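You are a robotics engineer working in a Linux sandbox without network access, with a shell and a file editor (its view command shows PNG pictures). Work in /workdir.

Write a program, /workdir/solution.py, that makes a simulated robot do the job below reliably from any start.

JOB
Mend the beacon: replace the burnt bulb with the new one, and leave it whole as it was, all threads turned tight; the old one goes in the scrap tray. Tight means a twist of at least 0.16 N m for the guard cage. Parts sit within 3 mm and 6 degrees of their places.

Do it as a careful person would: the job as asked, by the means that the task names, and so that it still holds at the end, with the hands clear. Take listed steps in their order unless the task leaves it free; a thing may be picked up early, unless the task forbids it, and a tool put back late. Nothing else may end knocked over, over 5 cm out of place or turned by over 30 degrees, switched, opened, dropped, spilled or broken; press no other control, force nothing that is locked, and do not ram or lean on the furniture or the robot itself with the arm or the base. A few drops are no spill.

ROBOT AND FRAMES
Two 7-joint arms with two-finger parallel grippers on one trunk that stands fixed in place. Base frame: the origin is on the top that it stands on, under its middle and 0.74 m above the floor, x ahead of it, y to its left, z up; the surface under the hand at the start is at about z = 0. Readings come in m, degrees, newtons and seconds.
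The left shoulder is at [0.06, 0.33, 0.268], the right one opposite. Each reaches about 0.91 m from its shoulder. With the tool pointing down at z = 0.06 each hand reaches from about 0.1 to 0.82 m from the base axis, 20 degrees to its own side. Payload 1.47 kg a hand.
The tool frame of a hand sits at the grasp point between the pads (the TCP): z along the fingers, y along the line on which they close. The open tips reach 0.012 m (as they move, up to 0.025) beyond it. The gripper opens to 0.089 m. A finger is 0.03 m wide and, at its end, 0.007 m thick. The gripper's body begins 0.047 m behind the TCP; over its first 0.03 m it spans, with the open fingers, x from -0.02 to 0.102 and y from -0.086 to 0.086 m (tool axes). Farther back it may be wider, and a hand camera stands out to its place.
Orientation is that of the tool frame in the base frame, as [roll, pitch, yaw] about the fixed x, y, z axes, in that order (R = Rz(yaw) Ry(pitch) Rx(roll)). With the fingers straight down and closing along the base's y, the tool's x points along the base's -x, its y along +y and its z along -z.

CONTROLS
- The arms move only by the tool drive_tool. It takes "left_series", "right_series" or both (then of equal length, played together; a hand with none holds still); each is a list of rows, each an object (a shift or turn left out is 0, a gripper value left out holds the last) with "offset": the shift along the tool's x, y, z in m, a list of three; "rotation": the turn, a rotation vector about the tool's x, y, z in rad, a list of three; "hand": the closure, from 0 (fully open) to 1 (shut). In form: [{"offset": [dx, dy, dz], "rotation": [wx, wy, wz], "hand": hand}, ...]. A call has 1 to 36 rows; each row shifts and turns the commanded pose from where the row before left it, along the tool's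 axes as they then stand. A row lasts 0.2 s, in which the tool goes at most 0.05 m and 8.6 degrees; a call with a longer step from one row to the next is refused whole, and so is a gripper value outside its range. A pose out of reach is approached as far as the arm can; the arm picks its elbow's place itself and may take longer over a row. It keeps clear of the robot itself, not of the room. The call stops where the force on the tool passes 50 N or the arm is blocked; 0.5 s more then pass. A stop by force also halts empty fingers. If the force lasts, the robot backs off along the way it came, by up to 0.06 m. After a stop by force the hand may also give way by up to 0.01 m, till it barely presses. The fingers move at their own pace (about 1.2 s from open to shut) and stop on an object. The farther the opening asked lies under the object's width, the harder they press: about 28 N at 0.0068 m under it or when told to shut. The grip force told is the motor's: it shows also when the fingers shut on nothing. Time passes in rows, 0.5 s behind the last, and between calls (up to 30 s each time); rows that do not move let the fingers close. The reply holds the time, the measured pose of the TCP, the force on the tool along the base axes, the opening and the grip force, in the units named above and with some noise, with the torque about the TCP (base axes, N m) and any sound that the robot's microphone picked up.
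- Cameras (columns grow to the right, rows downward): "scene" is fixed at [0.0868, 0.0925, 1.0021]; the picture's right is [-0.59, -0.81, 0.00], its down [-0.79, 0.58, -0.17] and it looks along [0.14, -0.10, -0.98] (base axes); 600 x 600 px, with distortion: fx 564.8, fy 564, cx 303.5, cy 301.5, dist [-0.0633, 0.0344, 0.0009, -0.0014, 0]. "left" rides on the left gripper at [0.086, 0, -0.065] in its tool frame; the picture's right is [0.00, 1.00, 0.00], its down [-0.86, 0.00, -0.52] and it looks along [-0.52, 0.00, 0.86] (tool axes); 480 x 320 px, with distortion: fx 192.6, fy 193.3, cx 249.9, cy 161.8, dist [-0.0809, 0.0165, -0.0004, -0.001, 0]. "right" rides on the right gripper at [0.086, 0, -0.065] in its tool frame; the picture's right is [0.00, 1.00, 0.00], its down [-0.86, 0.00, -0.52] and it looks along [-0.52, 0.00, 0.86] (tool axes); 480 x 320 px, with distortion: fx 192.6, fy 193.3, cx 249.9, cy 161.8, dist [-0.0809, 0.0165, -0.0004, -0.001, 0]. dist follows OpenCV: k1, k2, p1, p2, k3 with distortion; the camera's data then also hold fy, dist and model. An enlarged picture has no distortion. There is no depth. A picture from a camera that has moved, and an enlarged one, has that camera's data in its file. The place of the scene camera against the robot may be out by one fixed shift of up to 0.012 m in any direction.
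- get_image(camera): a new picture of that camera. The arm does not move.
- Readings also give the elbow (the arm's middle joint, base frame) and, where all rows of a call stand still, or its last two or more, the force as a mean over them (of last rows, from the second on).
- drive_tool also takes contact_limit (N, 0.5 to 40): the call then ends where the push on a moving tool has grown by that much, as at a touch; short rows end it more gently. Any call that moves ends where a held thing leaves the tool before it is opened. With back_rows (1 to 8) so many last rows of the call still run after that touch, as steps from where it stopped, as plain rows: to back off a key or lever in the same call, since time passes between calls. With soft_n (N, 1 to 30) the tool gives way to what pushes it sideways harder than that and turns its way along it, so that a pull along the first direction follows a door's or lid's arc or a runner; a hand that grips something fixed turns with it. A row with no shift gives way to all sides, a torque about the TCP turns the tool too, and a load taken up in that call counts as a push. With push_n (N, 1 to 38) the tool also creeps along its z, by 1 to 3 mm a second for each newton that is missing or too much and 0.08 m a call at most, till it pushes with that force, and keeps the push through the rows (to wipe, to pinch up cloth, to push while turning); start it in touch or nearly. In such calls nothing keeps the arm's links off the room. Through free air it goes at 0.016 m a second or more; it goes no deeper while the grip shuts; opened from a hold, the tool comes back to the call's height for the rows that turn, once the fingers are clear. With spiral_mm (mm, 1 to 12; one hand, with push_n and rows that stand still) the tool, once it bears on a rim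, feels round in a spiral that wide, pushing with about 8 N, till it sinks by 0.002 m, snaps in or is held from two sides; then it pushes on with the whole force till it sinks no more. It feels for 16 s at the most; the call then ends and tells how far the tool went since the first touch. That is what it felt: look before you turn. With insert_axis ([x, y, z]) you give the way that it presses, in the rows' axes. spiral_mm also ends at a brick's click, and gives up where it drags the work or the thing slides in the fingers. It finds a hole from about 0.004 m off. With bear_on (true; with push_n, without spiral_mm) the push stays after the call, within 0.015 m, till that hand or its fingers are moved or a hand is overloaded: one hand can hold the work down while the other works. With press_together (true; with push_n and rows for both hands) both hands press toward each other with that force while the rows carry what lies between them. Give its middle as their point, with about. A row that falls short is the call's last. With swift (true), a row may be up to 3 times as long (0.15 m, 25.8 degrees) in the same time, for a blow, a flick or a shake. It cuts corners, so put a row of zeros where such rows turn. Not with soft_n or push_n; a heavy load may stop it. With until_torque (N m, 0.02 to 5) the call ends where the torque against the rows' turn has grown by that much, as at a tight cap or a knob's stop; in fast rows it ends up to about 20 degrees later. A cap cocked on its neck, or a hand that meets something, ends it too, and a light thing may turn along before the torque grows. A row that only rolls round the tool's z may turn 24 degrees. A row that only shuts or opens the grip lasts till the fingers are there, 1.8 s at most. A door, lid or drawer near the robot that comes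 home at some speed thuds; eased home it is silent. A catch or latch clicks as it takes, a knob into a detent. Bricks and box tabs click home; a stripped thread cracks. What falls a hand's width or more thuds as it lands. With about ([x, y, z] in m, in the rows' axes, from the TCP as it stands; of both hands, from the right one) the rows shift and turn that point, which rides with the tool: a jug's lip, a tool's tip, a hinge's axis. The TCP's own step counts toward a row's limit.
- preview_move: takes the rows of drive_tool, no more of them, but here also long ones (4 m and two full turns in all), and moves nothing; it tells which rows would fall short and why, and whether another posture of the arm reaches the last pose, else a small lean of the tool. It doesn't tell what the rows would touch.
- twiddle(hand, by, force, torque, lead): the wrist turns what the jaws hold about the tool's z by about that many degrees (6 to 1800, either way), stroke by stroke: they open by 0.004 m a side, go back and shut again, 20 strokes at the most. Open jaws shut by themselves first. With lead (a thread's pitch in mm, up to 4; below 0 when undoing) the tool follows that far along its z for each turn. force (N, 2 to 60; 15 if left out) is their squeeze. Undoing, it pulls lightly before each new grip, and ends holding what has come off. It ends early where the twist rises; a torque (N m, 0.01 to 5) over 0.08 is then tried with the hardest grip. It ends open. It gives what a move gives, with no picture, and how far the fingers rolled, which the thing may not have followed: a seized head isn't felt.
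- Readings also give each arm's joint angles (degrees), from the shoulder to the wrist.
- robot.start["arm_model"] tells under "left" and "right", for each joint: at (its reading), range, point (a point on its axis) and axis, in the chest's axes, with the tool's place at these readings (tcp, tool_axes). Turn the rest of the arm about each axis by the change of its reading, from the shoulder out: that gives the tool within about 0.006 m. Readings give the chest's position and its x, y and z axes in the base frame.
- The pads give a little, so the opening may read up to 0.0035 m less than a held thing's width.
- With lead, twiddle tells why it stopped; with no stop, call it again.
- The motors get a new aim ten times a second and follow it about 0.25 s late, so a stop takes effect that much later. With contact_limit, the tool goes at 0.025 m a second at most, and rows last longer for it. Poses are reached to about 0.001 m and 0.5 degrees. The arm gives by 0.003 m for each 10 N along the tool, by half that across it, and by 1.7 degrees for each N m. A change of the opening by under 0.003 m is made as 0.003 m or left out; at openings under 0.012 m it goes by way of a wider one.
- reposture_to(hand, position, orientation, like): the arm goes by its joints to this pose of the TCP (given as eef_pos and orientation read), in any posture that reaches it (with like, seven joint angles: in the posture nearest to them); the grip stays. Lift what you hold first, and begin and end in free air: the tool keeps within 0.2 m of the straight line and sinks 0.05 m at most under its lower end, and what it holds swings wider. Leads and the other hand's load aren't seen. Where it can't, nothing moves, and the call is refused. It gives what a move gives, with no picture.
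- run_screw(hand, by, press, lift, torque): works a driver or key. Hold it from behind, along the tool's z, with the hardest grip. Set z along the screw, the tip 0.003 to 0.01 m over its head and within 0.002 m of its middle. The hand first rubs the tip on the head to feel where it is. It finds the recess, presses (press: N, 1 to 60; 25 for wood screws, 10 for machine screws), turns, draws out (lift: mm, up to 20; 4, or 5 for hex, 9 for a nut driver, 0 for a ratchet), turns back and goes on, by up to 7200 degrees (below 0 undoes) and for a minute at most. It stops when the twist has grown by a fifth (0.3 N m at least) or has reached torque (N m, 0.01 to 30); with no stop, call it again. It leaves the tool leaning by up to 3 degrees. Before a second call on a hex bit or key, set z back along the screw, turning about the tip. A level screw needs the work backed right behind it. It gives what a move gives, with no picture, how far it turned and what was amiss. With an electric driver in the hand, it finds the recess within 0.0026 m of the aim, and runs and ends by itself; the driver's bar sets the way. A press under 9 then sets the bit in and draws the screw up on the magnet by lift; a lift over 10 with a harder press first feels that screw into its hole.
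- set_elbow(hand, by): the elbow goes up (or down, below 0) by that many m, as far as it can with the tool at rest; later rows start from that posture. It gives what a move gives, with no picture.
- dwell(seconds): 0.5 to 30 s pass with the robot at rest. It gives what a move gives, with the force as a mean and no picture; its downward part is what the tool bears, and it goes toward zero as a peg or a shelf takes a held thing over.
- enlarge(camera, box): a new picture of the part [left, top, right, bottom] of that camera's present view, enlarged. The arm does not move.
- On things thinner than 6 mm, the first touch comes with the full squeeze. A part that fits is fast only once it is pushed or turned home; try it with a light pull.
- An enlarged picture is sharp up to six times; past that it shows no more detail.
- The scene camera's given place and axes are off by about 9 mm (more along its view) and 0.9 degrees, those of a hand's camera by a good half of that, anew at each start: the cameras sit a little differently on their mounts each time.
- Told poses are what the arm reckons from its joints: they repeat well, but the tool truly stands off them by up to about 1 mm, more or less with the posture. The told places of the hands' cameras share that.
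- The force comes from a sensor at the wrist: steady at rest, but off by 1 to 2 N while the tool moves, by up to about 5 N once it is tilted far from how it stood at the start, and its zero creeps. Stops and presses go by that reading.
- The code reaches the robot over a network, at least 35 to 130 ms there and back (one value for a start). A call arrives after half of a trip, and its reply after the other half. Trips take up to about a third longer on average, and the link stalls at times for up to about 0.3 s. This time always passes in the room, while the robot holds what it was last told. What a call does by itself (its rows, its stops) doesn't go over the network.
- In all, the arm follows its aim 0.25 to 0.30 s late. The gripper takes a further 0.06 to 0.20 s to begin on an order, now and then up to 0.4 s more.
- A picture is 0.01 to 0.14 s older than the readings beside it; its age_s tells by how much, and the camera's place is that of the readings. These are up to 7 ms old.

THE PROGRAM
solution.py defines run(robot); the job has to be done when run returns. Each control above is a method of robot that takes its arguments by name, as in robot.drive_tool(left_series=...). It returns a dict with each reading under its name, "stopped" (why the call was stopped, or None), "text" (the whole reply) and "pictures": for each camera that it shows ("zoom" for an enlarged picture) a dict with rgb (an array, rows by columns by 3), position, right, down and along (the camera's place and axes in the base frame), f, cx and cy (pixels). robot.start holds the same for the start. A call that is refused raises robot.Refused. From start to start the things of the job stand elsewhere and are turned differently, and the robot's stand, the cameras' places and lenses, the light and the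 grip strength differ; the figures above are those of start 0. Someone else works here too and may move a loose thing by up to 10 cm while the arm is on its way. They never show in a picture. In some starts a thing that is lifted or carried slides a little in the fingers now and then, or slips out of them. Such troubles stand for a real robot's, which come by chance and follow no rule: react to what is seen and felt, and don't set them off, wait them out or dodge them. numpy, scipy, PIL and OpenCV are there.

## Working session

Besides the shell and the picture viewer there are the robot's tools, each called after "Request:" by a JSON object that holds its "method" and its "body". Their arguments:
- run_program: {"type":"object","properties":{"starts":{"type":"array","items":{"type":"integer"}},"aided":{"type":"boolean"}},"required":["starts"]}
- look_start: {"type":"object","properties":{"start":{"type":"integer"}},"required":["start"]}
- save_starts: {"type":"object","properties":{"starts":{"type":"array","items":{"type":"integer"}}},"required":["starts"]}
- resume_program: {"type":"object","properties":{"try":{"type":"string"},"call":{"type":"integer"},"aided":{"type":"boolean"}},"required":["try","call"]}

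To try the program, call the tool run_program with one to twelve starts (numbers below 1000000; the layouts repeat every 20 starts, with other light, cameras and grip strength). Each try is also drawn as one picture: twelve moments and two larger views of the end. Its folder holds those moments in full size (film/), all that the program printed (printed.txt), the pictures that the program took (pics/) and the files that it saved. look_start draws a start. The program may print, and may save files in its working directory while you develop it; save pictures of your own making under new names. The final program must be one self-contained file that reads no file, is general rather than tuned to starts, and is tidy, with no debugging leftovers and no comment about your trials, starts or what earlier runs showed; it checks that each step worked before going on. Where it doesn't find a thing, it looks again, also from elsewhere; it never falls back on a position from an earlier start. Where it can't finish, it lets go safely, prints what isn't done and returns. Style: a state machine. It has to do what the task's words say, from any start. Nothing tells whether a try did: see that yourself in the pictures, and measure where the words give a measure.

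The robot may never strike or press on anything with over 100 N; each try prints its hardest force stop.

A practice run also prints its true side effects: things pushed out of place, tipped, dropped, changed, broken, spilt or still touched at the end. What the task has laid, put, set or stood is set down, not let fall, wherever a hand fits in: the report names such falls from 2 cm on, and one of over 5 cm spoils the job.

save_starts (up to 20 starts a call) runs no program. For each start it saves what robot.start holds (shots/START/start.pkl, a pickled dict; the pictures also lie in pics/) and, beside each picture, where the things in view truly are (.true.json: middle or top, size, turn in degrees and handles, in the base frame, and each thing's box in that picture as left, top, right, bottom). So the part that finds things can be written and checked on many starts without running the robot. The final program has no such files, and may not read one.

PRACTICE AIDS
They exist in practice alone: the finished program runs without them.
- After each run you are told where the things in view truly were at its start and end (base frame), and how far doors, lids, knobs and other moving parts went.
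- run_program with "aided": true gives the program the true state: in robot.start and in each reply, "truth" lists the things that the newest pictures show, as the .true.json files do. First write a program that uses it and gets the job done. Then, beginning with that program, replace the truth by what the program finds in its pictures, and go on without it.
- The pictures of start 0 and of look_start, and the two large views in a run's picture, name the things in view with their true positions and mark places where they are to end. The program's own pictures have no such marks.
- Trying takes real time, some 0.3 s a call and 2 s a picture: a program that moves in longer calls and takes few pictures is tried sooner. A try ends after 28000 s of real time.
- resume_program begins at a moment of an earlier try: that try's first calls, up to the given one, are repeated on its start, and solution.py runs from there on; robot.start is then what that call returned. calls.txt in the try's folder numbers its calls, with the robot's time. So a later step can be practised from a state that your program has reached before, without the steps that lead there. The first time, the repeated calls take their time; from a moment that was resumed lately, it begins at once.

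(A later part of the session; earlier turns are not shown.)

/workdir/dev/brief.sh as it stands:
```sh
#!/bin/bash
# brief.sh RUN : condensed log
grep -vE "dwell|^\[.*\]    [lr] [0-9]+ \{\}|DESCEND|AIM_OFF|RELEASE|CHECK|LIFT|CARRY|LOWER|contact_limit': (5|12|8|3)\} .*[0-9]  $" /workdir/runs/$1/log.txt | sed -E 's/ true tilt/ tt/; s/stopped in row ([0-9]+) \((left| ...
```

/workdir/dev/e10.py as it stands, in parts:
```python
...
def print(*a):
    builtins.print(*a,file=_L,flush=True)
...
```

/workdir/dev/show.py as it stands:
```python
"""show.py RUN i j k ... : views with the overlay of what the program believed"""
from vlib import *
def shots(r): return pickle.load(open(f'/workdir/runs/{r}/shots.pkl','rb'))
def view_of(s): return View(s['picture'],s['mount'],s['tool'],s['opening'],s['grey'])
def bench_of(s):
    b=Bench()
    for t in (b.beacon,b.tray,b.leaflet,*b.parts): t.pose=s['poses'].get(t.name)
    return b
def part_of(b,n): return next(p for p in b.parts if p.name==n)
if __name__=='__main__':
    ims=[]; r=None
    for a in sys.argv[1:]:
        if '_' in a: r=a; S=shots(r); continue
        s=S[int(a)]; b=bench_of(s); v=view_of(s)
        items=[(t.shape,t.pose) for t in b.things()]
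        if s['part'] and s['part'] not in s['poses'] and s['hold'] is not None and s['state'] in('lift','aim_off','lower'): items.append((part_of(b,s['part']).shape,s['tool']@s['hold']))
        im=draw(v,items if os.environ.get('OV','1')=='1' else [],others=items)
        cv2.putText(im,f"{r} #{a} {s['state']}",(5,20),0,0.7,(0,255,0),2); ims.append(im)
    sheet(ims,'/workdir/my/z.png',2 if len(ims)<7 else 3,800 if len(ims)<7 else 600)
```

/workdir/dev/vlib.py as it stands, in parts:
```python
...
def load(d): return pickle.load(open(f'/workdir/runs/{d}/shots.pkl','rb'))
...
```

```bash
cd /workdir && python3 - <<'EOF'
import pickle,glob,numpy as np
np.set_printoptions(precision=3,suppress=True,linewidth=200)
f=sorted(glob.glob('shots/*/start.pkl'))
print(len(f))
s=pickle.load(open(f[0],'rb'))
print(s.keys())
for side in ('left','right'):
    m=s['arm_model'][side]; print(side,m)
    print(s[side+'_joint angles'], s[side+'_elbow'])
print(s['chest position'],s['chest axes'])
for g in f[:20]:
    s=pickle.load(open(g,'rb')); print(g,s['left_joint angles'],s['left_elbow'],s['right_joint angles'],s['arm_model']['left']['point'][0],s['chest position'])
EOF
sed -n 190,216p runs/037_start100/log.txt | cut -c1-250
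```

```text
20
dict_keys(['stopped', 'text', 't', 'left_eef_pos', 'left_orientation', 'left_wrist_force', 'left_wrist_torque', 'left_gripper_width', 'left_grip_force', 'left_joint angles', 'left_elbow', 'right_eef_pos', 'right_orientation', 'right_wrist_force', 'right_wrist_torque', 'right_gripper_width', 'right_grip_force', 'right_joint angles', 'right_elbow', 'chest position', 'chest axes', 'pictures', 'arm_model'])
left {'at': [77.36, -37.76, -39.87, 109.77, -23.56, 100.06, -140.44], 'range': [[-175.0, 175.0], [-116.0, 118.0], [-175.0, 175.0], [-3.0, 181.0], [-175.0, 175.0], [-95.0, 178.0], [-175.0, 175.0]], 'point': [[0.06, 0.33, 0.0], [0.06, 0.33, 0.0], [0.0207, 0.5051, 0.2317], [0.0605, 0.4814, 0.2563], [0.3306, 0.2983, 0.3863], [0.3306, 0.2983, 0.3863], [0.3892, 0.2499, 0.2893]], 'axis': [[0.0, 0.0, -1.0], [0.9758, 0.2188, 0.0], [0.134, -0.5976, -0.7905], [0.6381, 0.6624, -0.3925], [-0.7589, 0.6273, -0.175], [0.637, 0.7709, 0.0011], [-0.001, -0.0007, 1.0]], 'slides': [False, False, False, False, False, False, False], 'tcp': [0.3894, 0.25, 0.1395], 'tool_axes': [[-1.0, 0.0, -0.001], [0.0, 1.0, 0.0007], [0.001, 0.0007, -1.0]]}
[77.4, -37.8, -39.9, 109.8, -23.6, 100.1, -140.4] [0.061, 0.481, 0.5242]
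right {'at': [55.67, -19.13, -17.19, 106.13, -5.59, 92.15, -140.8], 'range': [[-175.0, 175.0], [-116.0, 118.0], [-175.0, 175.0], [-3.0, 181.0], [-175.0, 175.0], [-95.0, 178.0], [-175.0, 175.0]], 'point': [[0.06, -0.33, 0.0], [0.06, -0.33, 0.0], [0.0058, -0.4093, 0.2768], [0.0454, -0.3789, 0.2933], [0.3132, -0.1705, 0.3835], [0.3132, -0.1705, 0.3835], [0.3722, -0.1225, 0.2866]], 'axis': [[0.0, 0.0, 1.0], [-0.8258, 0.564, 0.0], [-0.1849, -0.2707, 0.9448], [-0.6314, 0.7694, 0.0969], [0.7748, 0.6311, 0.0384], [-0.6315, 0.7754, -0.0005], [0.0011, 0.0002, -1.0]], 'slides': [False, False, False, False, False, False, False], 'tcp': [0.3724, -0.1224, 0.1368], 'tool_axes': [[-1.0, 0.0006, -0.0011], [0.0006, 1.0, 0.0002], [0.0011, 0.0002, -1.0]]}
[55.7, -19.1, -17.2, 106.1, -5.6, 92.1, -140.8] [0.0449, -0.3789, 0.561]
[0.0, -0.0, 0.268] [[1.0, -0.0002, 0.0], [0.0002, 1.0, 0.0], [0.0, 0.0, 1.0]]
shots/0/start.pkl [77.4, -37.8, -39.9, 109.8, -23.6, 100.1, -140.4] [0.061, 0.481, 0.5242] [55.7, -19.1, -17.2, 106.1, -5.6, 92.1, -140.8] [0.06, 0.33, 0.0] [0.0, -0.0, 0.268]
shots/1/start.pkl [68.0, -34.3, -26.9, 114.9, -14.8, 96.1, -136.3] [0.035, 0.456, 0.537] [55.7, -21.1, -17.9, 118.1, -6.4, 81.9, -140.0] [0.06, 0.33, 0.0] [-0.0001, -0.0001, 0.268]
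shots/10/start.pkl [83.9, -38.1, -47.5, 120.1, -27.0, 87.9, -135.7] [0.082, 0.4859, 0.521] [59.0, -25.7, -21.4, 120.8, -9.2, 83.4, -139.4] [0.06, 0.33, 0.0] [-0.0001, 0.0, 0.2679]
shots/11/start.pkl [45.4, -26.9, -11.8, 122.7, -5.3, 83.7, -144.7] [0.0071, 0.3988, 0.5531] [44.7, -15.4, -7.0, 111.6, -1.9, 83.7, -141.8] [0.06, 0.33, 0.0] [-0.0, 0.0001, 0.2682]
shots/12/start.pkl [-35.6, -36.9, 20.2, 123.5, 11.9, 91.7, 161.1] [-0.041, 0.236, 0.532] [39.2, -1.8, 4.8, 91.4, 0.1, 90.3, -136.0] [0.06, 0.33, 0.0] [0.0001, -0.0, 0.268]
shots/13/start.pkl [73.2, -35.9, -30.3, 118.1, -17.3, 93.7, -133.4] [0.0461, 0.4669, 0.532] [40.1, -12.6, -1.6, 111.8, -0.4, 80.7, -141.4] [0.06, 0.33, 0.0] [0.0001, -0.0001, 0.268]
shots/14/start.pkl [54.3, -27.8, -17.9, 108.9, -8.3, 97.6, -142.7] [0.0188, 0.415, 0.5501] [40.6, -11.9, -2.2, 103.4, -0.4, 88.6, -141.5] [0.06, 0.33, 0.0] [0.0001, -0.0001, 0.268]
shots/15/start.pkl [62.6, -26.2, -23.3, 111.5, -10.1, 92.8, -138.9] [0.0388, 0.4161, 0.552] [57.3, -22.1, -19.1, 102.6, -7.2, 98.4, -141.5] [0.06, 0.33, 0.0] [0.0001, -0.0001, 0.268]
shots/16/start.pkl [56.1, -43.1, -29.9, 120.7, -20.1, 97.8, -149.6] [-0.011, 0.483, 0.5128] [42.9, -14.0, -5.4, 103.3, -1.4, 90.7, -142.2] [0.06, 0.33, 0.0] [0.0002, -0.0, 0.2682]
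shots/17/start.pkl [65.5, -41.0, -25.9, 122.5, -16.7, 95.4, -136.3] [0.0161, 0.4821, 0.5202] [34.0, -9.2, 3.7, 92.6, 0.7, 96.6, -142.4] [0.06, 0.33, 0.0] [0.0, 0.0001, 0.268]
shots/18/start.pkl [73.7, -51.6, -27.1, 120.8, -21.8, 106.3, -130.4] [0.0269, 0.529, 0.4871] [25.1, 5.8, 12.7, 86.6, -1.3, 87.8, -142.2] [0.06, 0.33, 0.0] [0.0001, -0.0001, 0.268]
shots/19/start.pkl [57.3, -35.4, -21.3, 122.6, -12.2, 91.0, -140.5] [0.006, 0.45, 0.5349] [27.3, -0.6, 5.1, 91.2, 0.0, 89.4, -147.7] [0.06, 0.33, 0.0] [0.0001, -0.0, 0.2679]
shots/2/start.pkl [68.3, -45.2, -34.3, 115.5, -24.3, 103.0, -143.1] [0.022, 0.5058, 0.505] [42.2, -18.3, 4.2, 109.9, 1.3, 88.3, -133.9] [0.06, 0.33, 0.0] [0.0001, -0.0001, 0.268]
shots/3/start.pkl [46.7, -13.1, -7.5, 110.9, -1.7, 82.0, -140.5] [0.054, 0.346, 0.565] [62.5, -42.6, -23.8, 122.0, -16.2, 97.9, -137.8] [0.06, 0.33, 0.0] [-0.0001, 0.0001, 0.2681]
shots/4/start.pkl [-34.6, -25.7, 15.3, 121.5, 6.6, 83.5, 158.5] [0.0009, 0.2721, 0.5538] [43.9, -13.5, 4.7, 102.6, 1.1, 90.9, -131.4] [0.06, 0.33, 0.0] [0.0, 0.0002, 0.2681]
shots/5/start.pkl [41.5, -43.5, -23.2, 124.4, -15.8, 96.3, -157.7] [-0.0512, 0.4562, 0.5138] [38.6, -1.6, 4.8, 88.2, 0.1, 93.5, -136.6] [0.06, 0.33, 0.0] [-0.0, 0.0, 0.2679]
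shots/6/start.pkl [51.5, -26.8, -15.9, 109.5, -7.2, 96.4, -143.7] [0.017, 0.407, 0.552] [94.6, -37.1, -55.0, 109.5, -29.5, 93.4, -136.0] [0.06, 0.33, 0.0] [-0.0, -0.0, 0.2681]
shots/7/start.pkl [62.2, -23.2, -22.5, 102.9, -8.8, 98.7, -140.0] [0.0449, 0.402, 0.5562] [58.3, -29.9, -22.0, 125.8, -10.9, 82.4, -139.6] [0.06, 0.33, 0.0] [0.0, -0.0, 0.268]
shots/8/start.pkl [38.8, -18.4, -3.3, 117.6, -1.1, 80.7, -144.2] [0.029, 0.359, 0.5632] [73.7, -44.4, -40.5, 123.7, -27.1, 92.7, -139.1] [0.06, 0.33, 0.0] [-0.0, -0.0001, 0.268]
shots/9/start.pkl [35.0, -12.9, 2.5, 107.7, 0.5, 85.1, -142.6] [0.0471, 0.3358, 0.565] [73.3, -45.1, -40.2, 124.0, -27.3, 93.1, -139.1] [0.06, 0.33, 0.0] [-0.0001, 0.0, 0.268]
[273  626.0]    l 1 {} p=(308.5 -157.2 229.8) F=[0.2, 0.0, -0.3] Tz=-0.02 w=0.0295 j7=-21.0 e=0.51  ['heard: thud']
[274  627.0]    dwell (308.5 -157.2 229.8) (419.3 -579.9 359.5)
[276  629.4] UPSET burnt bulb TRAY left elbow (232.0 273.8 505.0) the part has left the fingers
[276  629.4] RECOVER burnt bulb TRAY left elbow (232.0 273.8 505.0)
[278  633.0] SEARCH burnt bulb TRAY left elbow (189.0 289.0 532.8)
[281  637.3]   candidates #84 0.5s burnt bulb [0] 
[281  637.3]   candidates #84 2.9s burnt bulb [97] 0.38 (307.7 -177.1 16.0) tilt 96.2 yaw 81 ERR (-1.3 -2.1 -3.0) true tilt 99 yaw 158.0 | 0.28 (343.4 -190.7 15.9) tilt 97.1 yaw -23 ERR (34.4 -15.7 -3.1) true tilt 99 yaw 158.0
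[282  637.3]   confirm #85 0.2s burnt bulb 0.65 (308.7 -175.8 15.9) tilt 95.7 yaw 72 ERR (-0.3 -0.8 -3.1) true tilt 99 yaw 158.0
[288  649.0]   pinpoint #87 0.2s burnt bulb 0.64 (308.1 -175.6 19.7) tilt 99.1 yaw 74 ERR (-0.9 -0.6 0.7) true tilt 99 yaw 158.0
[291  656.0]    dwell (348.3 -152.3 329.2) (419.3 -579.9 359.5)
[292  656.0]   find_flat #88 0.7s scrap tray 0.93 (299.5 -181.7 0.0) tilt 0.0 yaw 90 ERR (-0.5 -1.7) true tilt 0 yaw -90.0
[292  656.0] APPROACH new bulb SOCKET left elbow (298.1 278.0 438.9)
[293  656.0]    preview: left hand would fall short: row 19 (row 19: the arm would meet the robot's body; short by 0.003 m and 0.0 degrees; another posture of the arm reaches the last p
[294  656.0]    preview: left hand would fall short: row 19 (row 19: the arm would meet the robot's body; short by 0.003 m and 0.0 degrees; another posture of the arm reaches the last p
[295  656.0]    preview: left hand would fall short: row 19 (row 19: the arm would meet the robot's body; short by 0.003 m and 0.0 degrees; another posture of the arm reaches the last p
[296  656.0]    preview: left hand would fall short: row 26, 27 (row 26: the arm would meet the robot's body; short by 0.016 m and 0.0 degrees; another posture of the arm reaches the la
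[297  656.0]    preview: left hand would fall short: row 18 (row 18: the arm would meet the robot's body; short by 0.064 m and 0.0 degrees; another posture of the arm reaches the last p
[298  656.0]    preview: left hand would fall short: row 19 (row 19: the arm would meet the robot's body; short by 0.003 m and 0.0 degrees; another posture of the arm reaches the last p
[298  656.0] MAKE_ROOM new bulb SOCKET left elbow (298.1 278.0 438.9)
[298  656.0] SHOVE new bulb SOCKET left elbow (298.1 278.0 438.9)
[302  668.4]    l 15 {'contact_limit': 4} p=(204.7 149.9 63.7) F=[0.1, -0.1, -0.1] Tz=0.01 w=0.0 j7=-74.1 e=0.53  
[303  673.0]    l 19 {'contact_limit': 6} p=(188.8 177.6 63.8) F=[0.0, -0.2, -0.4] Tz=0.01 w=0.0 j7=-86.9 e=0.51  
[304  674.1]    dwell (188.8 177.6 63.8) (419.3 -579.9 359.5)
[305  676.5] SEARCH new bulb SOCKET left elbow (16.1 561.9 450.0)
[309  679.6]   confirm #90 0.2s new bulb 0.30 (176.4 207.7 29.0) tilt 0.3 yaw 63 ERR (0.4 9.7 -0.0) true tilt 0 yaw 89.0
[315  687.4]   pinpoint #92 1.9s new bulb 0.67 (176.9 197.9 28.1) tilt 0.4 yaw 30 ERR (0.9 -0.1 -0.9) true tilt 0 yaw 89.0
[315  687.4] APPROACH new bulb SOCKET left elbow (0.2 597.0 385.8)
```

View /workdir/runs/037_start100/film.png

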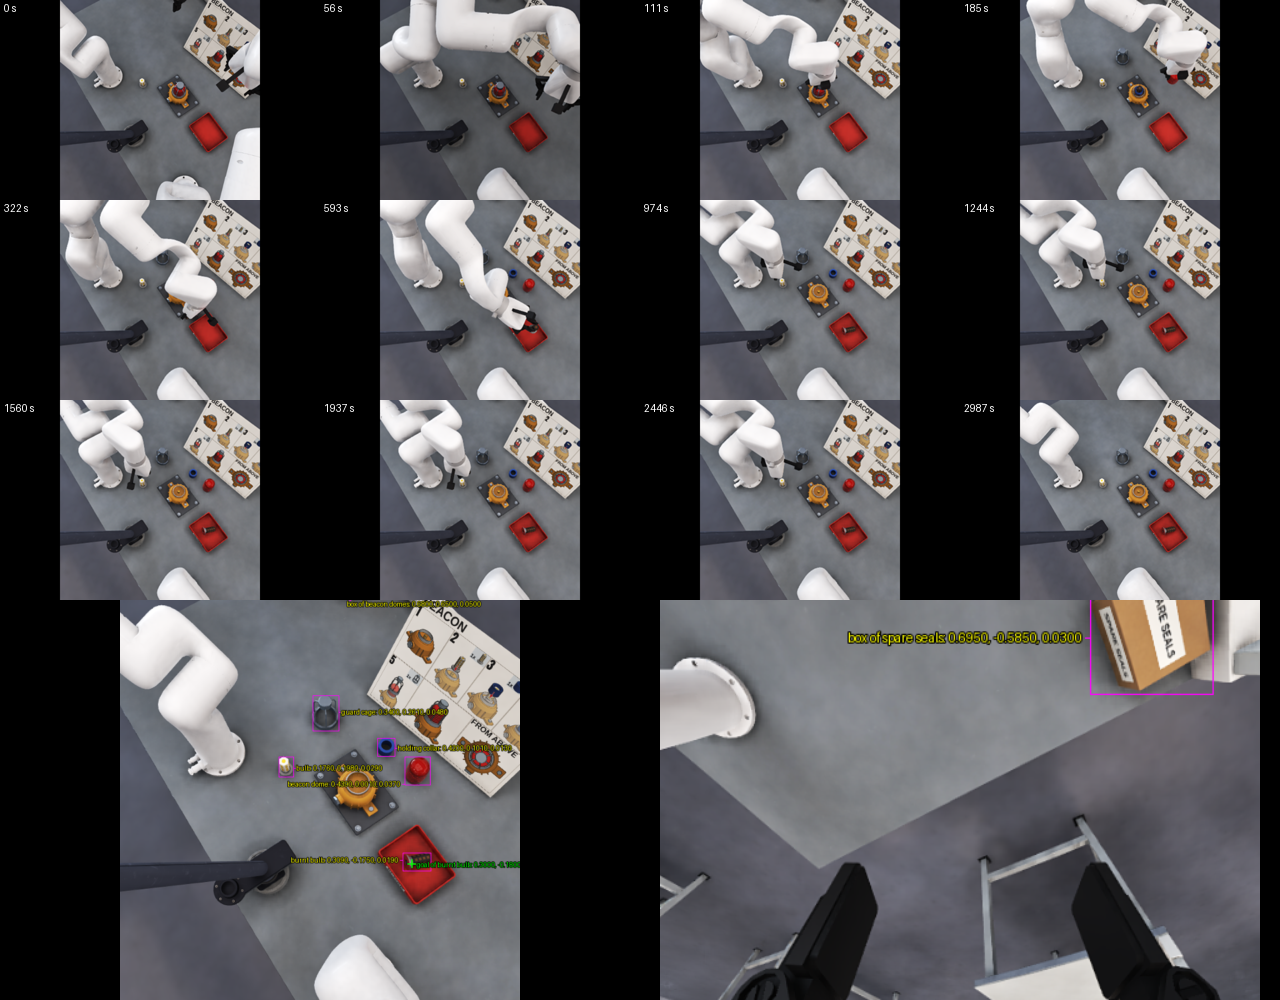

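```bash
cd /workdir && dev/brief.sh 037_start104 220 | awk '/DROP/{f=1} f' | awk '/preview/{n++; if(n>2) next} !/preview/{n=0} {print}' | grep -v "candidates" | cut -c1-190 | head -130
```

```text
[ 87  183.6] DROP dome (263.3 91.9 160.2) tilt 0.4 yaw -110 ERR (-76.7 -58.1 -6.8) tt 0 yaw -90.0
[ 91  188.2] UPSET dome TABLE left elbow (-151.9 225.1 447.9) the part has left the fingers
[ 91  188.2] RECOVER dome TABLE left elbow (-151.9 225.1 447.9)
[ 93  191.7] SEARCH dome TABLE left elbow (-152.2 226.1 448.7)
[ 97  194.4]   confirm #18 0.1s dome 0.61 (165.6 90.3 37.4) tilt 3.2 yaw -1 ERR (7.6 -2.7 0.4) tt 151 yaw -70.0
[103  203.8]   pinpoint #20 24.4s dome 0.74 (162.9 92.5 47.2) tilt 27.6 yaw -14 ERR (4.9 -0.5 10.2) tt 151 yaw -70.0
[103  203.8] APPROACH holding collar TABLE left elbow (-159.0 355.0 467.9)
[107  232.8]   confirm #21 0.1s holding collar 0.89 (339.4 149.8 75.5) tilt 0.0 yaw -90 ERR (-0.6 -0.2 0.5) tt 0 yaw -90.0
[113  243.2]   in_hand #22 0.2s holding collar 0.90 hold (1.0 -0.4 36.1) swing 0.2 | (340.0 150.2 143.9) tilt 0.1 yaw -89 ERR (-1.0 0.2 -0.1) tt 0 yaw -90.0
[116  248.4]   in_hand #23 0.1s holding collar 0.86 hold (1.0 -0.5 36.2) swing 0.2 | (179.8 -39.8 122.6) tilt 0.2 yaw -89 ERR (-0.2 0.2 -0.4) tt 0 yaw -90.0
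[120  263.0]    l 24 {'cl': 3} p=(179.4 -39.7 36.1) F=[0.0, -0.3, 0.1] Tz=0.01 w=0.0409 j7=36.6 e=0.51 STOP17  
[123  266.7]   confirm #24 0.1s holding collar 0.86 (179.3 -40.1 13.3) tilt 0.2 yaw -89 ERR (-0.7 -0.1 0.3) tt 0 yaw -90.0
[123  266.7] APPROACH burnt bulb TRAY left elbow (-68.7 253.1 525.1)
[128  272.1]   confirm #25 0.7s burnt bulb 0.76 (339.5 149.7 87.0) tilt 0.2 yaw -90 ERR (-0.5 -0.3 0.0) tt 0 yaw -90.0
[134  281.9]   in_hand #26 0.5s burnt bulb 0.67 hold (-0.7 -0.1 47.4) swing 0.3 | (339.2 150.3 116.8) tilt 0.1 yaw -88 ERR (-0.8 -0.7 -0.2) tt 0 yaw -89.0
[137  287.1]   in_hand #27 0.1s burnt bulb 0.72 hold (-0.6 -0.2 47.3) swing 0.3 | (348.4 -80.5 139.4) tilt 0.5 yaw -89 ERR (-0.6 -0.5 -0.6) tt 0 yaw -90.0
[138  287.1]   find_flat #28 1.1s scrap tray 0.89 (352.0 -80.2 0.0) tilt 0.0 yaw 90 ERR (2.0 -0.2) tt 0 yaw -90.0
[143  304.2]    l 24 {'cl': 3} p=(350.9 -79.6 51.0) F=[0.1, 0.0, 0.1] Tz=0.0 w=0.0217 j7=80.5 e=0.49 STOP18  
[146  307.9]   confirm #29 0.2s burnt bulb 0.78 (350.1 -80.1 33.4) tilt 0.1 yaw -90 ERR (0.1 -0.1 0.4) tt 0 yaw -90.0
[146  307.9] APPROACH new bulb SOCKET left elbow (207.1 286.9 523.1)
[149  312.3]   confirm #30 0.6s new bulb 0.81 (240.4 220.6 29.1) tilt 0.1 yaw 43 ERR (-0.6 -0.4 0.1) tt 0 yaw -78.0
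[153  318.5]   between_jaws #31 0.1s new bulb 0.76 (240.7 220.4 29.4) tilt 0.7 yaw 43 ERR (-0.3 -0.6 0.4) tt 0 yaw -78.0
[156  322.1]   in_hand #32 0.4s new bulb 0.80 hold (-0.9 -0.2 46.9) swing 0.5 | (240.0 220.8 59.2) tilt 0.4 yaw 43 ERR (-0.0 -0.2 0.2) tt 0 yaw -77.0
[159  326.8]   in_hand #33 0.4s new bulb 0.79 hold (-1.0 -0.3 46.8) swing 0.6 | (339.3 149.7 139.8) tilt 0.3 yaw 31 ERR (-0.7 -0.3 -0.2) tt 0 yaw -90.0
[159  326.8]   sight_beacon #33 0.1s (339.1 149.5 0.0) tilt 0.0 yaw -90
[162  336.6]    l 25 {'cl': 3} p=(340.7 150.0 104.3) F=[0.2, -0.3, 0.1] Tz=0.0 w=0.0217 j7=24.0 e=0.56 STOP18  
[165  340.3]   confirm #34 0.3s new bulb 0.80 (339.1 149.5 87.0) tilt 0.1 yaw -90 ERR (-0.9 -0.5 -0.0) tt 0 yaw -90.0
[165  340.3] APPROACH holding collar SOCKET left elbow (-27.9 319.0 551.9)
[169  345.7]   confirm #35 0.1s holding collar 0.81 (178.9 -40.2 13.4) tilt 0.1 yaw -89 ERR (-1.1 -0.2 0.4) tt 0 yaw -90.0
[173  351.1]   between_jaws #36 0.0s holding collar 0.89 (179.1 -40.0 13.1) tilt 0.3 yaw -89 ERR (-0.9 -0.0 0.1) tt 0 yaw -90.0
[176  354.8]   in_hand #37 0.1s holding collar 0.90 hold (-0.2 -0.3 35.6) swing 0.3 | (178.8 -39.3 42.8) tilt 0.1 yaw -89 ERR (-0.2 -0.3 -0.2) tt 0 yaw -90.0
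[179  360.5]   in_hand #38 0.1s holding collar 0.88 hold (-0.2 -0.3 35.6) swing 0.3 | (339.1 149.9 158.6) tilt 0.3 yaw -89 ERR (-0.9 -0.1 -0.4) tt 0 yaw -91.0
[179  360.5]   sight_beacon #38 0.0s (339.2 149.9 0.0) tilt 0.0 yaw -90
[182  372.5]    l 25 {'cl': 3} p=(341.1 149.9 97.4) F=[-0.2, 0.1, 0.3] Tz=0.01 w=0.0409 j7=25.4 e=0.56 STOP18  
[185  376.2]   confirm #39 0.2s holding collar 0.82 (339.8 149.2 75.4) tilt 0.1 yaw -90 ERR (-1.2 -0.8 0.4) tt 0 yaw -91.0
[185  376.2] APPROACH dome SOCKET left elbow (-23.8 318.0 553.1)
[189  380.7]   confirm #40 0.1s dome 0.71 (162.6 92.5 47.9) tilt 29.5 yaw -15 ERR (4.6 -0.5 10.9) tt 151 yaw -70.0
[193  386.2]   between_jaws #41 0.0s dome 0.66 (163.2 92.7 48.0) tilt 30.6 yaw -15 ERR (5.2 -0.3 11.0) tt 151 yaw -70.0
[196  389.7]   in_hand #42 0.1s dome 0.68 hold (-0.2 -0.4 52.0) swing 0.2 | (162.6 93.2 78.1) tilt 29.5 yaw -15 ERR (4.6 0.2 10.1) tt 151 yaw -70.0
[199  395.2]   in_hand #43 0.4s dome 0.69 hold (-31.5 -0.4 58.5) swing 35.8 | (337.6 158.8 170.1) tilt 35.9 yaw -92 ERR (-2.4 9.8 -1.9) tt 180 yaw -144.0
[201  400.4] DROP dome (283.9 111.7 178.2) tilt 24.9 yaw -108 ERR (-56.1 -37.3 6.2) tt 180 yaw -144.0
[205  405.0] UPSET dome TABLE left elbow (-37.9 380.9 544.8) the part has left the fingers
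[205  405.0] RECOVER dome TABLE left elbow (-37.9 380.9 544.8)
[207  408.5] SEARCH dome TABLE left elbow (-49.1 388.2 538.9)
[211  410.9]   confirm #45 0.1s dome 0.39 (146.5 75.1 37.6) tilt 3.4 yaw -2 ERR (4.5 4.1 11.6) tt 90 yaw -53.0
[217  420.2]   pinpoint #47 20.4s dome 0.52 (141.0 71.1 24.6) tilt 77.1 yaw 31 ERR (-1.0 0.1 -1.4) tt 90 yaw -53.0
[218  420.2]   confirm #48 0.1s dome 0.30 (149.9 76.8 37.5) tilt 2.2 yaw 2 ERR (7.9 5.8 11.5) tt 90 yaw -53.0
[224  447.6]   pinpoint #50 22.1s dome 0.57 (141.2 71.2 24.4) tilt 79.1 yaw 31 ERR (-0.8 0.2 -1.6) tt 90 yaw -53.0
[225  447.6]   confirm #51 0.1s dome 0.30 (314.0 -23.5 37.5) tilt 0.6 yaw -0 ERR (172.0 -94.5 11.5) tt 90 yaw -53.0
[226  447.6]   confirm #52 0.1s dome 0.76 (142.3 71.9 25.1) tilt 89.4 yaw 37 ERR (0.3 0.9 -0.9) tt 90 yaw -53.0
[232  479.5]   pinpoint #54 26.6s dome 0.62 (142.1 71.8 25.1) tilt 88.1 yaw 37 ERR (0.1 0.8 -0.9) tt 90 yaw -53.0
[233  479.5]   confirm #55 0.0s dome 0.00 (326.6 -36.3 26.0) tilt 87.8 yaw -0 ERR (184.6 -107.3 0.0) tt 90 yaw -53.0
[234  479.5]   confirm #56 0.1s dome 0.57 (141.5 71.6 24.6) tilt 89.4 yaw 36 ERR (-0.5 0.6 -1.4) tt 90 yaw -53.0
[240  513.3]   pinpoint #58 0.2s dome 0.64 (142.1 71.5 25.0) tilt 88.0 yaw 36 ERR (0.1 0.5 -1.0) tt 90 yaw -53.0
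[240  513.3] APPROACH dome SOCKET left elbow (-60.1 410.0 527.9)
[243  520.6]   confirm #59 0.1s dome 0.88 (141.2 71.3 25.6) tilt 89.6 yaw 37 ERR (-0.8 0.3 -0.4) tt 90 yaw -53.0
[247  526.3]   between_jaws #60 0.0s dome 0.87 (142.0 71.2 25.7) tilt 90.7 yaw -143 ERR (-0.0 0.2 -0.3) tt 90 yaw -53.0
[250  529.8]   in_hand #61 0.1s dome 0.85 hold (-41.9 -0.8 43.7) swing 59.8 | (140.7 71.0 55.5) tilt 89.6 yaw -9 ERR (-0.3 0.0 0.5) tt 90 yaw -53.0
[253  538.3]   in_hand #62 0.1s dome 0.89 hold (-40.6 -0.9 42.8) swing 60.2 | (180.8 61.0 148.8) tilt 0.8 yaw 90 ERR (-0.2 -0.0 1.8) tt 1 yaw -18.0
[257  553.1]    l 24 {'cl': 3} p=(181.5 43.0 58.6) F=[0.1, -0.8, 0.8] Tz=0.04 w=0.0508 j7=145.7 e=0.43 STOP17  
[261  557.9]   confirm #63 0.1s dome 0.93 (180.5 59.2 38.0) tilt 0.5 yaw 90 ERR (-0.5 0.2 1.0) tt 0 yaw -18.0
[261  557.9] APPROACH dome SOCKET left elbow (73.9 107.1 464.0)
[262  557.9]    preview: left hand would fall short: row 1, 2 (row 1: the arm would meet the other arm; short by 0.005 m and 0.0 degrees; another posture of the arm reaches the last pos
[263  557.9]    preview: left hand would fall short: row 1, 2 (row 1: the arm would meet the other arm; short by 0.005 m and 0.0 degrees; another posture of the arm reaches the last pos
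[273  557.9] MAKE_ROOM dome SOCKET left elbow (73.9 107.1 464.0)
[273  557.9] SHOVE dome SOCKET left elbow (73.9 107.1 464.0)
[275  561.3]    preview: left hand would fall short: row 1, 2 (row 1: the arm would meet the other arm; short by 0.008 m and 0.0 degrees; another posture of the arm reaches the last pos
[276  561.3]    preview: left hand would fall short: row 1, 2 (row 1: the arm would meet the other arm; short by 0.008 m and 0.0 degrees; another posture of the arm reaches the last pos
[286  561.3] CHANGE_ARM dome SOCKET left elbow (74.3 106.1 464.1)
[287  561.3]    preview: left hand would fall short: row 1 (row 1: the arm would meet the other arm; short by 0.008 m and 0.0 degrees; another posture of the arm reaches the last pose)
[288  561.3]    preview: left hand would fall short: row 1 (row 1: the arm would meet the other arm; short by 0.008 m and 0.0 degrees; another posture of the arm reaches the last pose)
[297  561.3] GIVE_UP dome SOCKET left elbow (74.3 106.1 464.1) neither hand can reach the dome
[297  561.3] RETIRE dome TABLE left elbow (74.3 106.1 464.1)
[298  561.3]    preview: left hand would fall short: row 1 (row 1: the arm would meet the other arm; short by 0.008 m and 0.0 degrees; another posture of the arm reaches the last pose)
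[299  561.3]    preview: left hand would fall short: row 1 (row 1: the arm would meet the other arm; short by 0.008 m and 0.0 degrees; another posture of the arm reaches the last pose)
[308  561.3] REPORT dome TABLE left elbow (74.3 106.1 464.1)
[308  561.3] END moves 10 upsets 2 handovers 1 twist None trouble neither hand can reach the dome cpu 150
```

```bash
cd /workdir && for r in 102 105; do echo "=== $r"; dev/brief.sh 037_start$r 220 | awk '/DROP/{f=1} f' | awk '/preview/{n++; if(n>1) next} !/preview/{n=0} {print}' | grep -vE "candidates|confirm #[0-9]+ [0-9.]+s [a-z ]+ 0\.[0-4]|find_flat|RECOVER|UPSET|sight_b" | sed -E 's/left elbow.*//; s/right elbow.*/R/; s/hand would fall short: //' | cut -c1-150 | head -75; done
```

```text
=== 102
[109  219.8] DROP holding collar (323.5 158.4 163.6) tilt 25.6 yaw -87 ERR (33.5 58.4 19.6) tt 0 yaw -90.0
[115  228.3] SEARCH holding collar TABLE 
[129  256.6]   pinpoint #26 2.7s holding collar 0.00 (655.7 48.0 20.6) tilt 90.4 yaw 177
[136  265.5]   confirm #31 0.1s holding collar 0.93 (447.6 361.4 20.6) tilt 90.7 yaw -11 ERR (0.6 -0.6 -0.4) tt 90 yaw -100.0
[142  283.9]   pinpoint #33 0.1s holding collar 0.77 (447.4 362.1 20.3) tilt 89.4 yaw 169 ERR (0.4 0.1 -0.7) tt 90 yaw -100.0
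[142  283.9] APPROACH burnt bulb TRAY 
[147  289.5]   confirm #34 0.9s burnt bulb 0.71 (290.3 99.7 87.0) tilt 0.2 yaw -90 ERR (0.3 -0.3 -0.0) tt 0 yaw -90.0
[153  299.1]   in_hand #35 0.5s burnt bulb 0.81 hold (0.4 0.1 46.6) swing 1.4 | (290.8 98.6 117.3) tilt 1.3 yaw -90 ERR (0.8 -0.4 0.3) tt 0 yaw -90.0
[156  304.4] DROP burnt bulb (311.3 8.5 151.2) tilt 25.0 yaw -92 ERR (21.3 -90.5 34.2) tt 0 yaw -90.0
[162  313.0] SEARCH burnt bulb TRAY 
[174  331.1]   pinpoint #40 31.1s burnt bulb 0.32 (342.9 124.0 57.6) tilt 177.1 yaw 175 ERR (-24.1 168.0 42.6) tt 99 yaw -139.0
[177  331.1]   confirm #43 0.3s burnt bulb 0.64 (366.0 -41.9 16.4) tilt 98.1 yaw 135 ERR (-1.0 2.1 1.4) tt 99 yaw -139.0
[183  376.6]   pinpoint #45 0.3s burnt bulb 0.63 (365.6 -43.1 14.8) tilt 98.6 yaw 141 ERR (-1.4 0.9 -0.2) tt 99 yaw -139.0
[186  381.3] APPROACH burnt bulb TRAY 
[187  381.3] MAKE_ROOM burnt bulb TRAY 
[187  381.3] SHOVE burnt bulb TRAY 
[191  393.0]    l 15 {'cl': 4} p=(309.2 -11.3 43.4) F=[-0.9, 0.0, -0.4] Tz=-0.01 w=0.0 j7=-81.0 e=0.54  
[192  398.0]    l 22 {'cl': 6} p=(366.2 -44.0 44.0) F=[-0.9, 0.1, -0.8] Tz=-0.01 w=0.0 j7=-88.5 e=0.51  
[193  400.5] SEARCH burnt bulb TRAY 
[197  403.7]   confirm #48 0.2s burnt bulb 0.70 (399.1 -67.9 14.9) tilt 97.8 yaw 140 ERR (-0.9 0.1 -0.1) tt 99 yaw -137.0
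[203  412.2]   pinpoint #50 0.3s burnt bulb 0.64 (399.2 -68.0 15.2) tilt 98.7 yaw 136 ERR (-0.8 0.0 0.2) tt 99 yaw -137.0
[207  418.3] APPROACH burnt bulb TRAY 
[209  421.1] MAKE_ROOM burnt bulb TRAY 
[209  421.1] SHOVE burnt bulb TRAY 
[213  430.7]    l 15 {'cl': 4} p=(366.7 -11.0 45.0) F=[-0.5, 0.1, -0.8] Tz=-0.01 w=0.0 j7=-125.1 e=0.52  
[214  434.9]    l 22 {'cl': 6} p=(390.8 -52.0 45.2) F=[-0.3, -0.4, -0.5] Tz=-0.01 w=0.0 j7=-124.3 e=0.50 STOP18  
[215  437.3] SEARCH burnt bulb TRAY 
[219  440.4]   confirm #53 0.3s burnt bulb 0.82 (409.9 -92.7 15.2) tilt 96.9 yaw 133 ERR (-1.1 0.3 0.2) tt 99 yaw -141.0
[225  449.4]   pinpoint #55 0.2s burnt bulb 0.66 (409.8 -92.4 14.7) tilt 98.7 yaw 133 ERR (-1.2 0.6 -0.3) tt 99 yaw -141.0
[228  454.9] APPROACH burnt bulb TRAY 
[230  457.5] MAKE_ROOM burnt bulb TRAY 
[230  457.5] SHOVE burnt bulb TRAY 
[234  467.2]    l 15 {'cl': 4} p=(367.6 -18.3 44.2) F=[-0.1, 0.1, -0.5] Tz=-0.02 w=0.0 j7=-77.1 e=0.51  
[235  473.6]    l 29 {'cl': 6} p=(410.0 -91.2 44.4) F=[-0.7, 0.3, -0.4] Tz=-0.01 w=0.0 j7=-75.6 e=0.47  
[236  476.0] SEARCH burnt bulb TRAY 
[247  489.0]   pinpoint #61 33.0s burnt bulb 0.67 (429.7 -125.6 15.7) tilt 98.2 yaw 119 ERR (-0.3 0.4 0.7) tt 99 yaw -154.0
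[250  525.1] APPROACH burnt bulb TRAY 
[253  527.7]    preview: left row 17, 18 (row 17: the arm is stretched; short by 0.01 m and 6.0 degrees; another posture of the arm reaches the last p
[259  527.7] MAKE_ROOM burnt bulb TRAY 
[259  527.7] SHOVE burnt bulb TRAY 
[263  538.5]    l 15 {'cl': 4} p=(390.0 -87.1 44.9) F=[-0.4, 0.3, -0.5] Tz=-0.01 w=0.0 j7=-61.9 e=0.49  
[264  542.9]    l 19 {'cl': 6} p=(429.0 -126.6 45.6) F=[-0.1, -0.2, -0.7] Tz=-0.01 w=0.0 j7=-63.7 e=0.45  
[266  546.4] SEARCH burnt bulb TRAY 
[276  559.1]   pinpoint #66 0.2s burnt bulb 0.71 (458.3 -153.5 15.7) tilt 98.2 yaw 133 ERR (-0.7 0.5 0.7) tt 99 yaw -141.0
[279  566.4] APPROACH burnt bulb TRAY 
[282  568.9]    preview: left row 14, 15, 16, 17, 18, 19 (row 14: the arm is stretched; short by 0.005 m and 2.0 degrees; no clear posture reaches the
[288  568.9] MAKE_ROOM burnt bulb TRAY 
[288  568.9] SHOVE burnt bulb TRAY 
[292  580.4]    l 15 {'cl': 4} p=(394.9 -137.1 45.6) F=[-0.2, -0.2, -0.7] Tz=-0.01 w=0.0 j7=-33.0 e=0.47  
[293  585.4]    l 22 {'cl': 6} p=(459.2 -154.0 45.4) F=[-1.0, 0.1, 0.1] Tz=-0.02 w=0.0 j7=-38.7 e=0.43  
[294  587.8] SEARCH burnt bulb TRAY 
[306  602.0]   pinpoint #72 40.8s burnt bulb 0.67 (501.7 -159.4 15.7) tilt 98.2 yaw 150 ERR (-1.3 0.6 0.7) tt 99 yaw -123.0
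[309  638.8] APPROACH burnt bulb TRAY 
[312  641.4]    preview: left row 14, 15, 16, 17, 18, 19, 20, 21 (row 14: the arm is stretched; short by 0.009 m and 3.0 degrees; no clear posture rea
[323  641.4] MAKE_ROOM burnt bulb TRAY 
[323  641.4] SHOVE burnt bulb TRAY 
[327  652.7]    l 15 {'cl': 4} p=(427.1 -158.2 35.2) F=[-0.4, 0.0, -0.5] Tz=-0.01 w=0.0 j7=-105.6 e=0.43  
[328  658.5]    l 26 {'cl': 6} p=(502.8 -158.8 36.4) F=[-1.0, -0.2, 0.1] Tz=-0.02 w=0.0 j7=-114.2 e=0.39  
[330  662.0] SEARCH burnt bulb TRAY 
[341  679.8]   pinpoint #78 27.9s burnt bulb 0.65 (548.4 -154.1 16.0) tilt 98.8 yaw 170 ERR (-0.6 -0.1 1.0) tt 99 yaw -101.0
[345  716.8] APPROACH burnt bulb TRAY 
[348  719.0]    preview: left row 10, 11, 12, 13, 14, 15, 16, 17, 18, 19, 20, 21, 22, 23, 24 (row 10: the arm is stretched; short by 0.007 m and 3.0 d
[354  719.0] MAKE_ROOM burnt bulb TRAY 
[354  719.0] SHOVE burnt bulb TRAY 
[358  729.3]    l 15 {'cl': 4} p=(475.7 -196.6 36.0) F=[-0.5, 0.0, -0.3] Tz=-0.01 w=0.0 j7=-83.2 e=0.39  
[359  735.7]    l 29 {'cl': 6} p=(548.0 -154.5 36.0) F=[-1.0, -0.5, -0.3] Tz=-0.02 w=0.0 j7=-91.9 e=0.37  ['the left forearm leant on something, up to
[360  738.1] SEARCH burnt bulb TRAY 
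[365  745.5]    preview: left row 9, 10 (row 9: the arm is stretched; short by 0.009 m and 1.0 degrees; another posture of the arm reaches the last po
[375  745.5]   confirm #84 0.3s burnt bulb 0.76 (589.4 -127.3 16.2) tilt 95.4 yaw -177 ERR (-0.6 -0.3 1.2) tt 99 yaw -92.0
[376  745.5]    preview: left row 9, 10 (row 9: the arm is stretched; short by 0.009 m and 1.0 degrees; another posture of the arm reaches the last po
[384  745.5]   confirm #85 0.3s burnt bulb 0.73 (589.4 -127.3 16.1) tilt 95.6 yaw -178 ERR (-0.6 -0.3 1.1) tt 99 yaw -92.0
[385  745.5]    preview: left row 9, 10 (row 9: the arm is stretched; short by 0.009 m and 1.0 degrees; another posture of the arm reaches the last po
[413  791.4]    preview: left row 16, 17, 18, 19, 20 (row 16: the arm would meet the robot's body; short by 0.004 m and 0.0 degrees; no clear posture 
[438  791.4]    preview: left row 16, 17, 18, 19, 20 (row 16: the arm would meet the robot's body; short by 0.012 m and 1.0 degrees; no clear posture 
[476  834.8]   pinpoint #111 22.5s burnt bulb 0.31 (334.7 282.5 11.3) tilt 177.7 yaw 177
=== 105
[152  294.0] DROP new bulb (469.5 186.4 151.6) tilt 28.2 yaw 44 ERR (9.5 1.4 92.6) tt 0 yaw -139.0
[158  301.9] SEARCH new bulb SOCKET 
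[162  309.1]   confirm #32 0.4s new bulb 0.70 (484.9 191.7 29.0) tilt 0.4 yaw 10 ERR (0.9 0.7 -0.0) tt 0 yaw -111.0
[162  309.1] APPROACH new bulb SOCKET 
[165  319.6]   confirm #33 0.4s new bulb 0.72 (484.4 190.7 29.6) tilt 0.2 yaw 9 ERR (0.4 -0.3 0.6) tt 0 yaw -111.0
[169  325.1]   between_jaws #34 0.1s new bulb 0.72 (484.7 190.6 29.0) tilt 1.0 yaw 8 ERR (0.7 -0.4 -0.0) tt 0 yaw -111.0
[172  328.7]   in_hand #35 0.4s new bulb 0.75 hold (-0.0 -0.1 47.0) swing 0.2 | (484.5 190.2 58.5) tilt 0.2 yaw 8 ERR (0.5 -0.8 -0.5) tt 0 yaw -111.0
[175  333.8]   in_hand #36 0.2s new bulb 0.73 hold (-0.2 -0.1 47.1) swing 0.2 | (340.9 150.6 138.9) tilt 0.3 yaw 29 ERR (0.9 -0.4 -0.1) tt 0 yaw -90.0
[178  343.6]    l 25 {'cl': 3} p=(340.0 150.4 104.5) F=[-0.1, 0.4, 1.0] Tz=0.0 w=0.0215 j7=-77.9 e=0.56 STOP19  
[181  347.3]   confirm #37 0.4s new bulb 0.70 (340.7 150.1 87.1) tilt 0.1 yaw -89 ERR (0.7 0.1 0.1) tt 0 yaw -89.0
[181  347.3] APPROACH holding collar SOCKET 
[185  352.5]   confirm #38 0.2s holding collar 0.76 (460.1 319.4 12.9) tilt 0.4 yaw -90 ERR (0.1 -0.6 -0.1) tt 0 yaw -90.0
[189  358.1]   between_jaws #39 0.0s holding collar 0.86 (460.3 319.6 12.8) tilt 0.5 yaw -90 ERR (0.3 -0.4 -0.2) tt 0 yaw -90.0
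[192  361.7]   in_hand #40 0.1s holding collar 0.87 hold (-0.3 0.1 35.7) swing 0.3 | (459.2 319.5 42.8) tilt 0.1 yaw -90 ERR (0.2 0.5 -0.2) tt 0 yaw -
[195  367.1]   in_hand #41 0.1s holding collar 0.86 hold (-0.5 0.1 35.9) swing 0.3 | (341.7 150.4 159.5) tilt 0.6 yaw -90 ERR (0.7 0.4 -0.5) tt 1 yaw 
[198  379.6]    l 25 {'cl': 3} p=(340.8 149.8 97.4) F=[-0.1, 0.0, 0.8] Tz=0.01 w=0.0409 j7=-22.7 e=0.56 STOP20  
[201  383.4]   confirm #42 0.1s holding collar 0.79 (341.3 149.9 75.5) tilt 0.1 yaw -90 ERR (0.3 -0.1 0.5) tt 0 yaw -90.0
[201  383.4] APPROACH dome SOCKET 
[205  387.7]   confirm #43 0.1s dome 0.87 (180.5 60.1 37.7) tilt 0.1 yaw -120 ERR (0.5 0.1 0.7) tt 0 yaw -120.0
[209  392.9]   between_jaws #44 0.0s dome 0.80 (180.3 60.0 36.9) tilt 0.6 yaw -120 ERR (0.3 0.0 -0.1) tt 0 yaw -120.0
[212  396.4]   in_hand #45 0.1s dome 0.74 hold (-0.4 0.2 53.1) swing 0.2 | (180.1 60.2 66.8) tilt 0.1 yaw -120 ERR (0.1 0.2 -0.2) tt 0 yaw -120.0
[214  400.8] DROP dome (305.4 118.0 183.3) tilt 0.4 yaw -98 ERR (125.4 58.0 116.3) tt 0 yaw -120.0
[220  408.7] SEARCH dome SOCKET 
[235  427.7]   pinpoint #52 19.8s dome 0.37 (332.8 -32.7 21.7) tilt 82.3 yaw -1 ERR (283.8 -115.7 -4.3) tt 90 yaw -43.0
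[245  463.2]   pinpoint #56 24.0s dome 0.37 (316.3 -112.6 22.2) tilt 82.8 yaw 90 ERR (267.3 -195.6 -3.8) tt 90 yaw -43.0
[249  463.2]   confirm #60 0.1s dome 0.64 (49.1 82.8 24.9) tilt 90.0 yaw 46 ERR (0.1 -0.2 -1.1) tt 90 yaw -43.0
[256  506.2]   pinpoint #62 26.3s dome 0.57 (50.4 83.4 24.6) tilt 88.0 yaw 47 ERR (1.4 0.4 -1.4) tt 90 yaw -43.0
[260  506.2] APPROACH dome SOCKET 
[261  506.2]    preview: left row 16 (row 16: the arm would meet the robot's body; short by 0.033 m and 0.0 degrees; another posture of the arm reache
[272  506.2] MAKE_ROOM dome SOCKET 
[272  506.2] SHOVE dome SOCKET 
[276  544.6]    l 15 {'cl': 4} p=(135.1 83.1 40.6) F=[-0.1, 0.0, 0.2] Tz=0.02 w=0.0 j7=18.1 e=0.53  
[277  551.0]    l 29 {'cl': 6} p=(51.1 83.6 40.4) F=[0.1, -0.2, 0.2] Tz=0.01 w=0.0 j7=33.1 e=0.54  
[279  554.5] SEARCH dome SOCKET 
[290  564.7]    preview: left row 9, 10, 11, 12, 13, 14, 15 (row 9: the arm would meet the robot's body; short by 0.0 m and 7.0 degrees; another postu
[296  569.8]   pinpoint #72 25.7s dome 0.58 (18.7 106.5 23.6) tilt 88.7 yaw 45 ERR (0.7 -0.5 -1.4) tt 90 yaw 135.0
[301  598.3]    preview: left row 4, 5, 6, 7, 8, 9, 10, 11, 12, 13, 14, 15 (row 4: the arm would meet the robot's body; short by 0.0 m and 4.0 degrees
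[310  603.7]   pinpoint #75 25.2s dome 0.66 (18.3 107.0 23.9) tilt 88.8 yaw 45 ERR (0.3 -0.0 -1.1) tt 90 yaw 135.0
[310  603.7] APPROACH dome SOCKET 
[312  631.0]    preview: left row 9, 10, 11, 12, 13, 14, 15, 16, 17, 18 (row 9: joint 2, 4 at its end (1 is at the shoulder); short by 0.008 m and 12.
[323  631.0] MAKE_ROOM dome SOCKET 
[323  631.0] SHOVE dome SOCKET 
[327  642.1]    l 15 {'cl': 4} p=(102.2 106.5 41.1) F=[-0.1, -0.2, 0.4] Tz=0.02 w=0.0 j7=97.1 e=0.55  
[328  648.5]    l 29 {'cl': 6} p=(18.3 106.5 40.5) F=[-0.1, 0.0, 0.4] Tz=0.02 w=0.0 j7=111.8 e=0.55  
[329  650.9] SEARCH dome SOCKET 
[333  657.9]   confirm #77 0.1s dome 0.61 (-14.5 133.4 23.6) tilt 89.4 yaw 47 ERR (1.5 1.4 -2.4) tt 90 yaw 137.0
[339  666.1]   pinpoint #79 0.1s dome 0.78 (-14.2 132.6 24.5) tilt 89.9 yaw 50 ERR (1.8 0.6 -1.5) tt 90 yaw 137.0
[339  666.1] APPROACH dome SOCKET 
[341  668.3]    preview: left row 6, 7, 8, 9, 10, 11, 12, 13, 14, 15, 16, 17, 18, 19, 20, 21, 22 (row 6: joint 2, 4 at its end (1 is at the shoulder);
[352  668.3] MAKE_ROOM dome SOCKET 
[352  668.3] SHOVE dome SOCKET 
[356  678.5]    l 15 {'cl': 4} p=(70.0 133.8 40.7) F=[0.1, 0.1, 0.3] Tz=0.02 w=0.0 j7=27.1 e=0.51  
[357  685.0]    l 29 {'cl': 6} p=(-14.3 133.8 40.5) F=[0.3, -0.1, 0.1] Tz=0.01 w=0.0 j7=45.0 e=0.53  
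[359  688.4] SEARCH dome SOCKET 
[370  701.6]   pinpoint #84 18.2s dome 0.58 (-43.8 157.7 24.0) tilt 86.6 yaw 46 ERR (0.2 0.7 -1.0) tt 89 yaw 131.0
[377  726.6]   pinpoint #87 23.3s dome 0.63 (-43.3 158.3 23.3) tilt 88.0 yaw 46 ERR (0.7 1.3 -1.7) tt 89 yaw 131.0
[379  726.6]   confirm #89 0.0s dome 0.51 (-42.6 157.7 25.1) tilt 88.9 yaw 47 ERR (1.4 0.7 0.1) tt 89 yaw 131.0
[385  759.5]   pinpoint #91 0.1s dome 0.66 (-43.4 158.2 23.4) tilt 88.3 yaw 47 ERR (0.6 1.2 -1.6) tt 89 yaw 131.0
[385  759.5] APPROACH dome SOCKET 
[387  761.7]    preview: left row 5, 6, 7, 8, 9, 10, 11, 12, 13, 14, 15, 16, 17, 18, 19, 20, 21 (row 5: joint 2, 4 at its end (1 is at the shoulder); 
[398  761.7] MAKE_ROOM dome SOCKET 
[398  761.7] SHOVE dome SOCKET 
[402  773.0]    l 15 {'cl': 4} p=(40.8 157.8 40.3) F=[0.1, 0.0, 0.1] Tz=0.02 w=0.0 j7=52.3 e=0.16  
[403  780.2]    l 29 {'cl': 6} p=(-43.5 158.4 39.9) F=[0.1, -0.1, 0.5] Tz=0.01 w=0.0 j7=80.7 e=0.26  ['heard: thud']
[404  782.6] SEARCH dome SOCKET 
[419  804.0]   pinpoint #97 19.8s dome 0.41 (325.2 -111.1 17.8) tilt 79.4 yaw 90 ERR (379.2 -254.1 731.8) tt 90 yaw -70.0
[428  836.6]   pinpoint #102 15.6s dome 0.27 (363.9 -48.8 14.3) tilt 44.2 yaw -134 ERR (417.9 -191.8 728.3) tt 90 yaw -70.0
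[435  858.9]   pinpoint #105 15.2s dome 0.33 (335.7 -29.5 21.2) tilt 73.2 yaw -1 ERR (389.7 -172.5 735.2) tt 90 yaw -70.0
[449  888.6]   pinpoint #113 20.9s dome 0.33 (335.1 -125.4 19.5) tilt 74.8 yaw -0 ERR (389.1 -268.4 733.5) tt 90 yaw -70.0
[459  924.8]   pinpoint #118 16.0s dome 0.30 (325.4 -50.6 42.8) tilt 43.5 yaw -60 ERR (379.4 -193.6 756.8) tt 90 yaw -70.0
[467  948.2]   pinpoint #122 19.2s dome 0.41 (341.1 -115.8 40.9) tilt 75.3 yaw 90 ERR (395.1 -258.8 754.9) tt 90 yaw -70.0
[484  997.9]   pinpoint #130 26.0s dome 0.26 (367.6 -63.0 22.8) tilt 55.9 yaw -120 ERR (421.6 -206.0 736.8) tt 90 yaw -70.0
[492 1040.0]   pinpoint #134 21.5s dome 0.41 (385.0 -40.1 2.0) tilt 103.8 yaw 90 ERR (439.0 -183.1 716.0) tt 90 yaw -70.0
[500 1068.8]   pinpoint #138 22.9s dome 0.30 (335.5 -36.4 5.1) tilt 91.4 yaw -1 ERR (389.5 -179.4 719.1) tt 90 yaw -70.0
[512 1106.8]   pinpoint #144 19.2s dome 0.41 (371.7 -70.3 48.0) tilt 39.3 yaw -121 ERR (425.7 -213.3 762.0) tt 90 yaw -70.0
```

```bash
cd /workdir/dev && python3 show.py 037_start104 19 20 40 41 42 43
```

```text
(no output)
```

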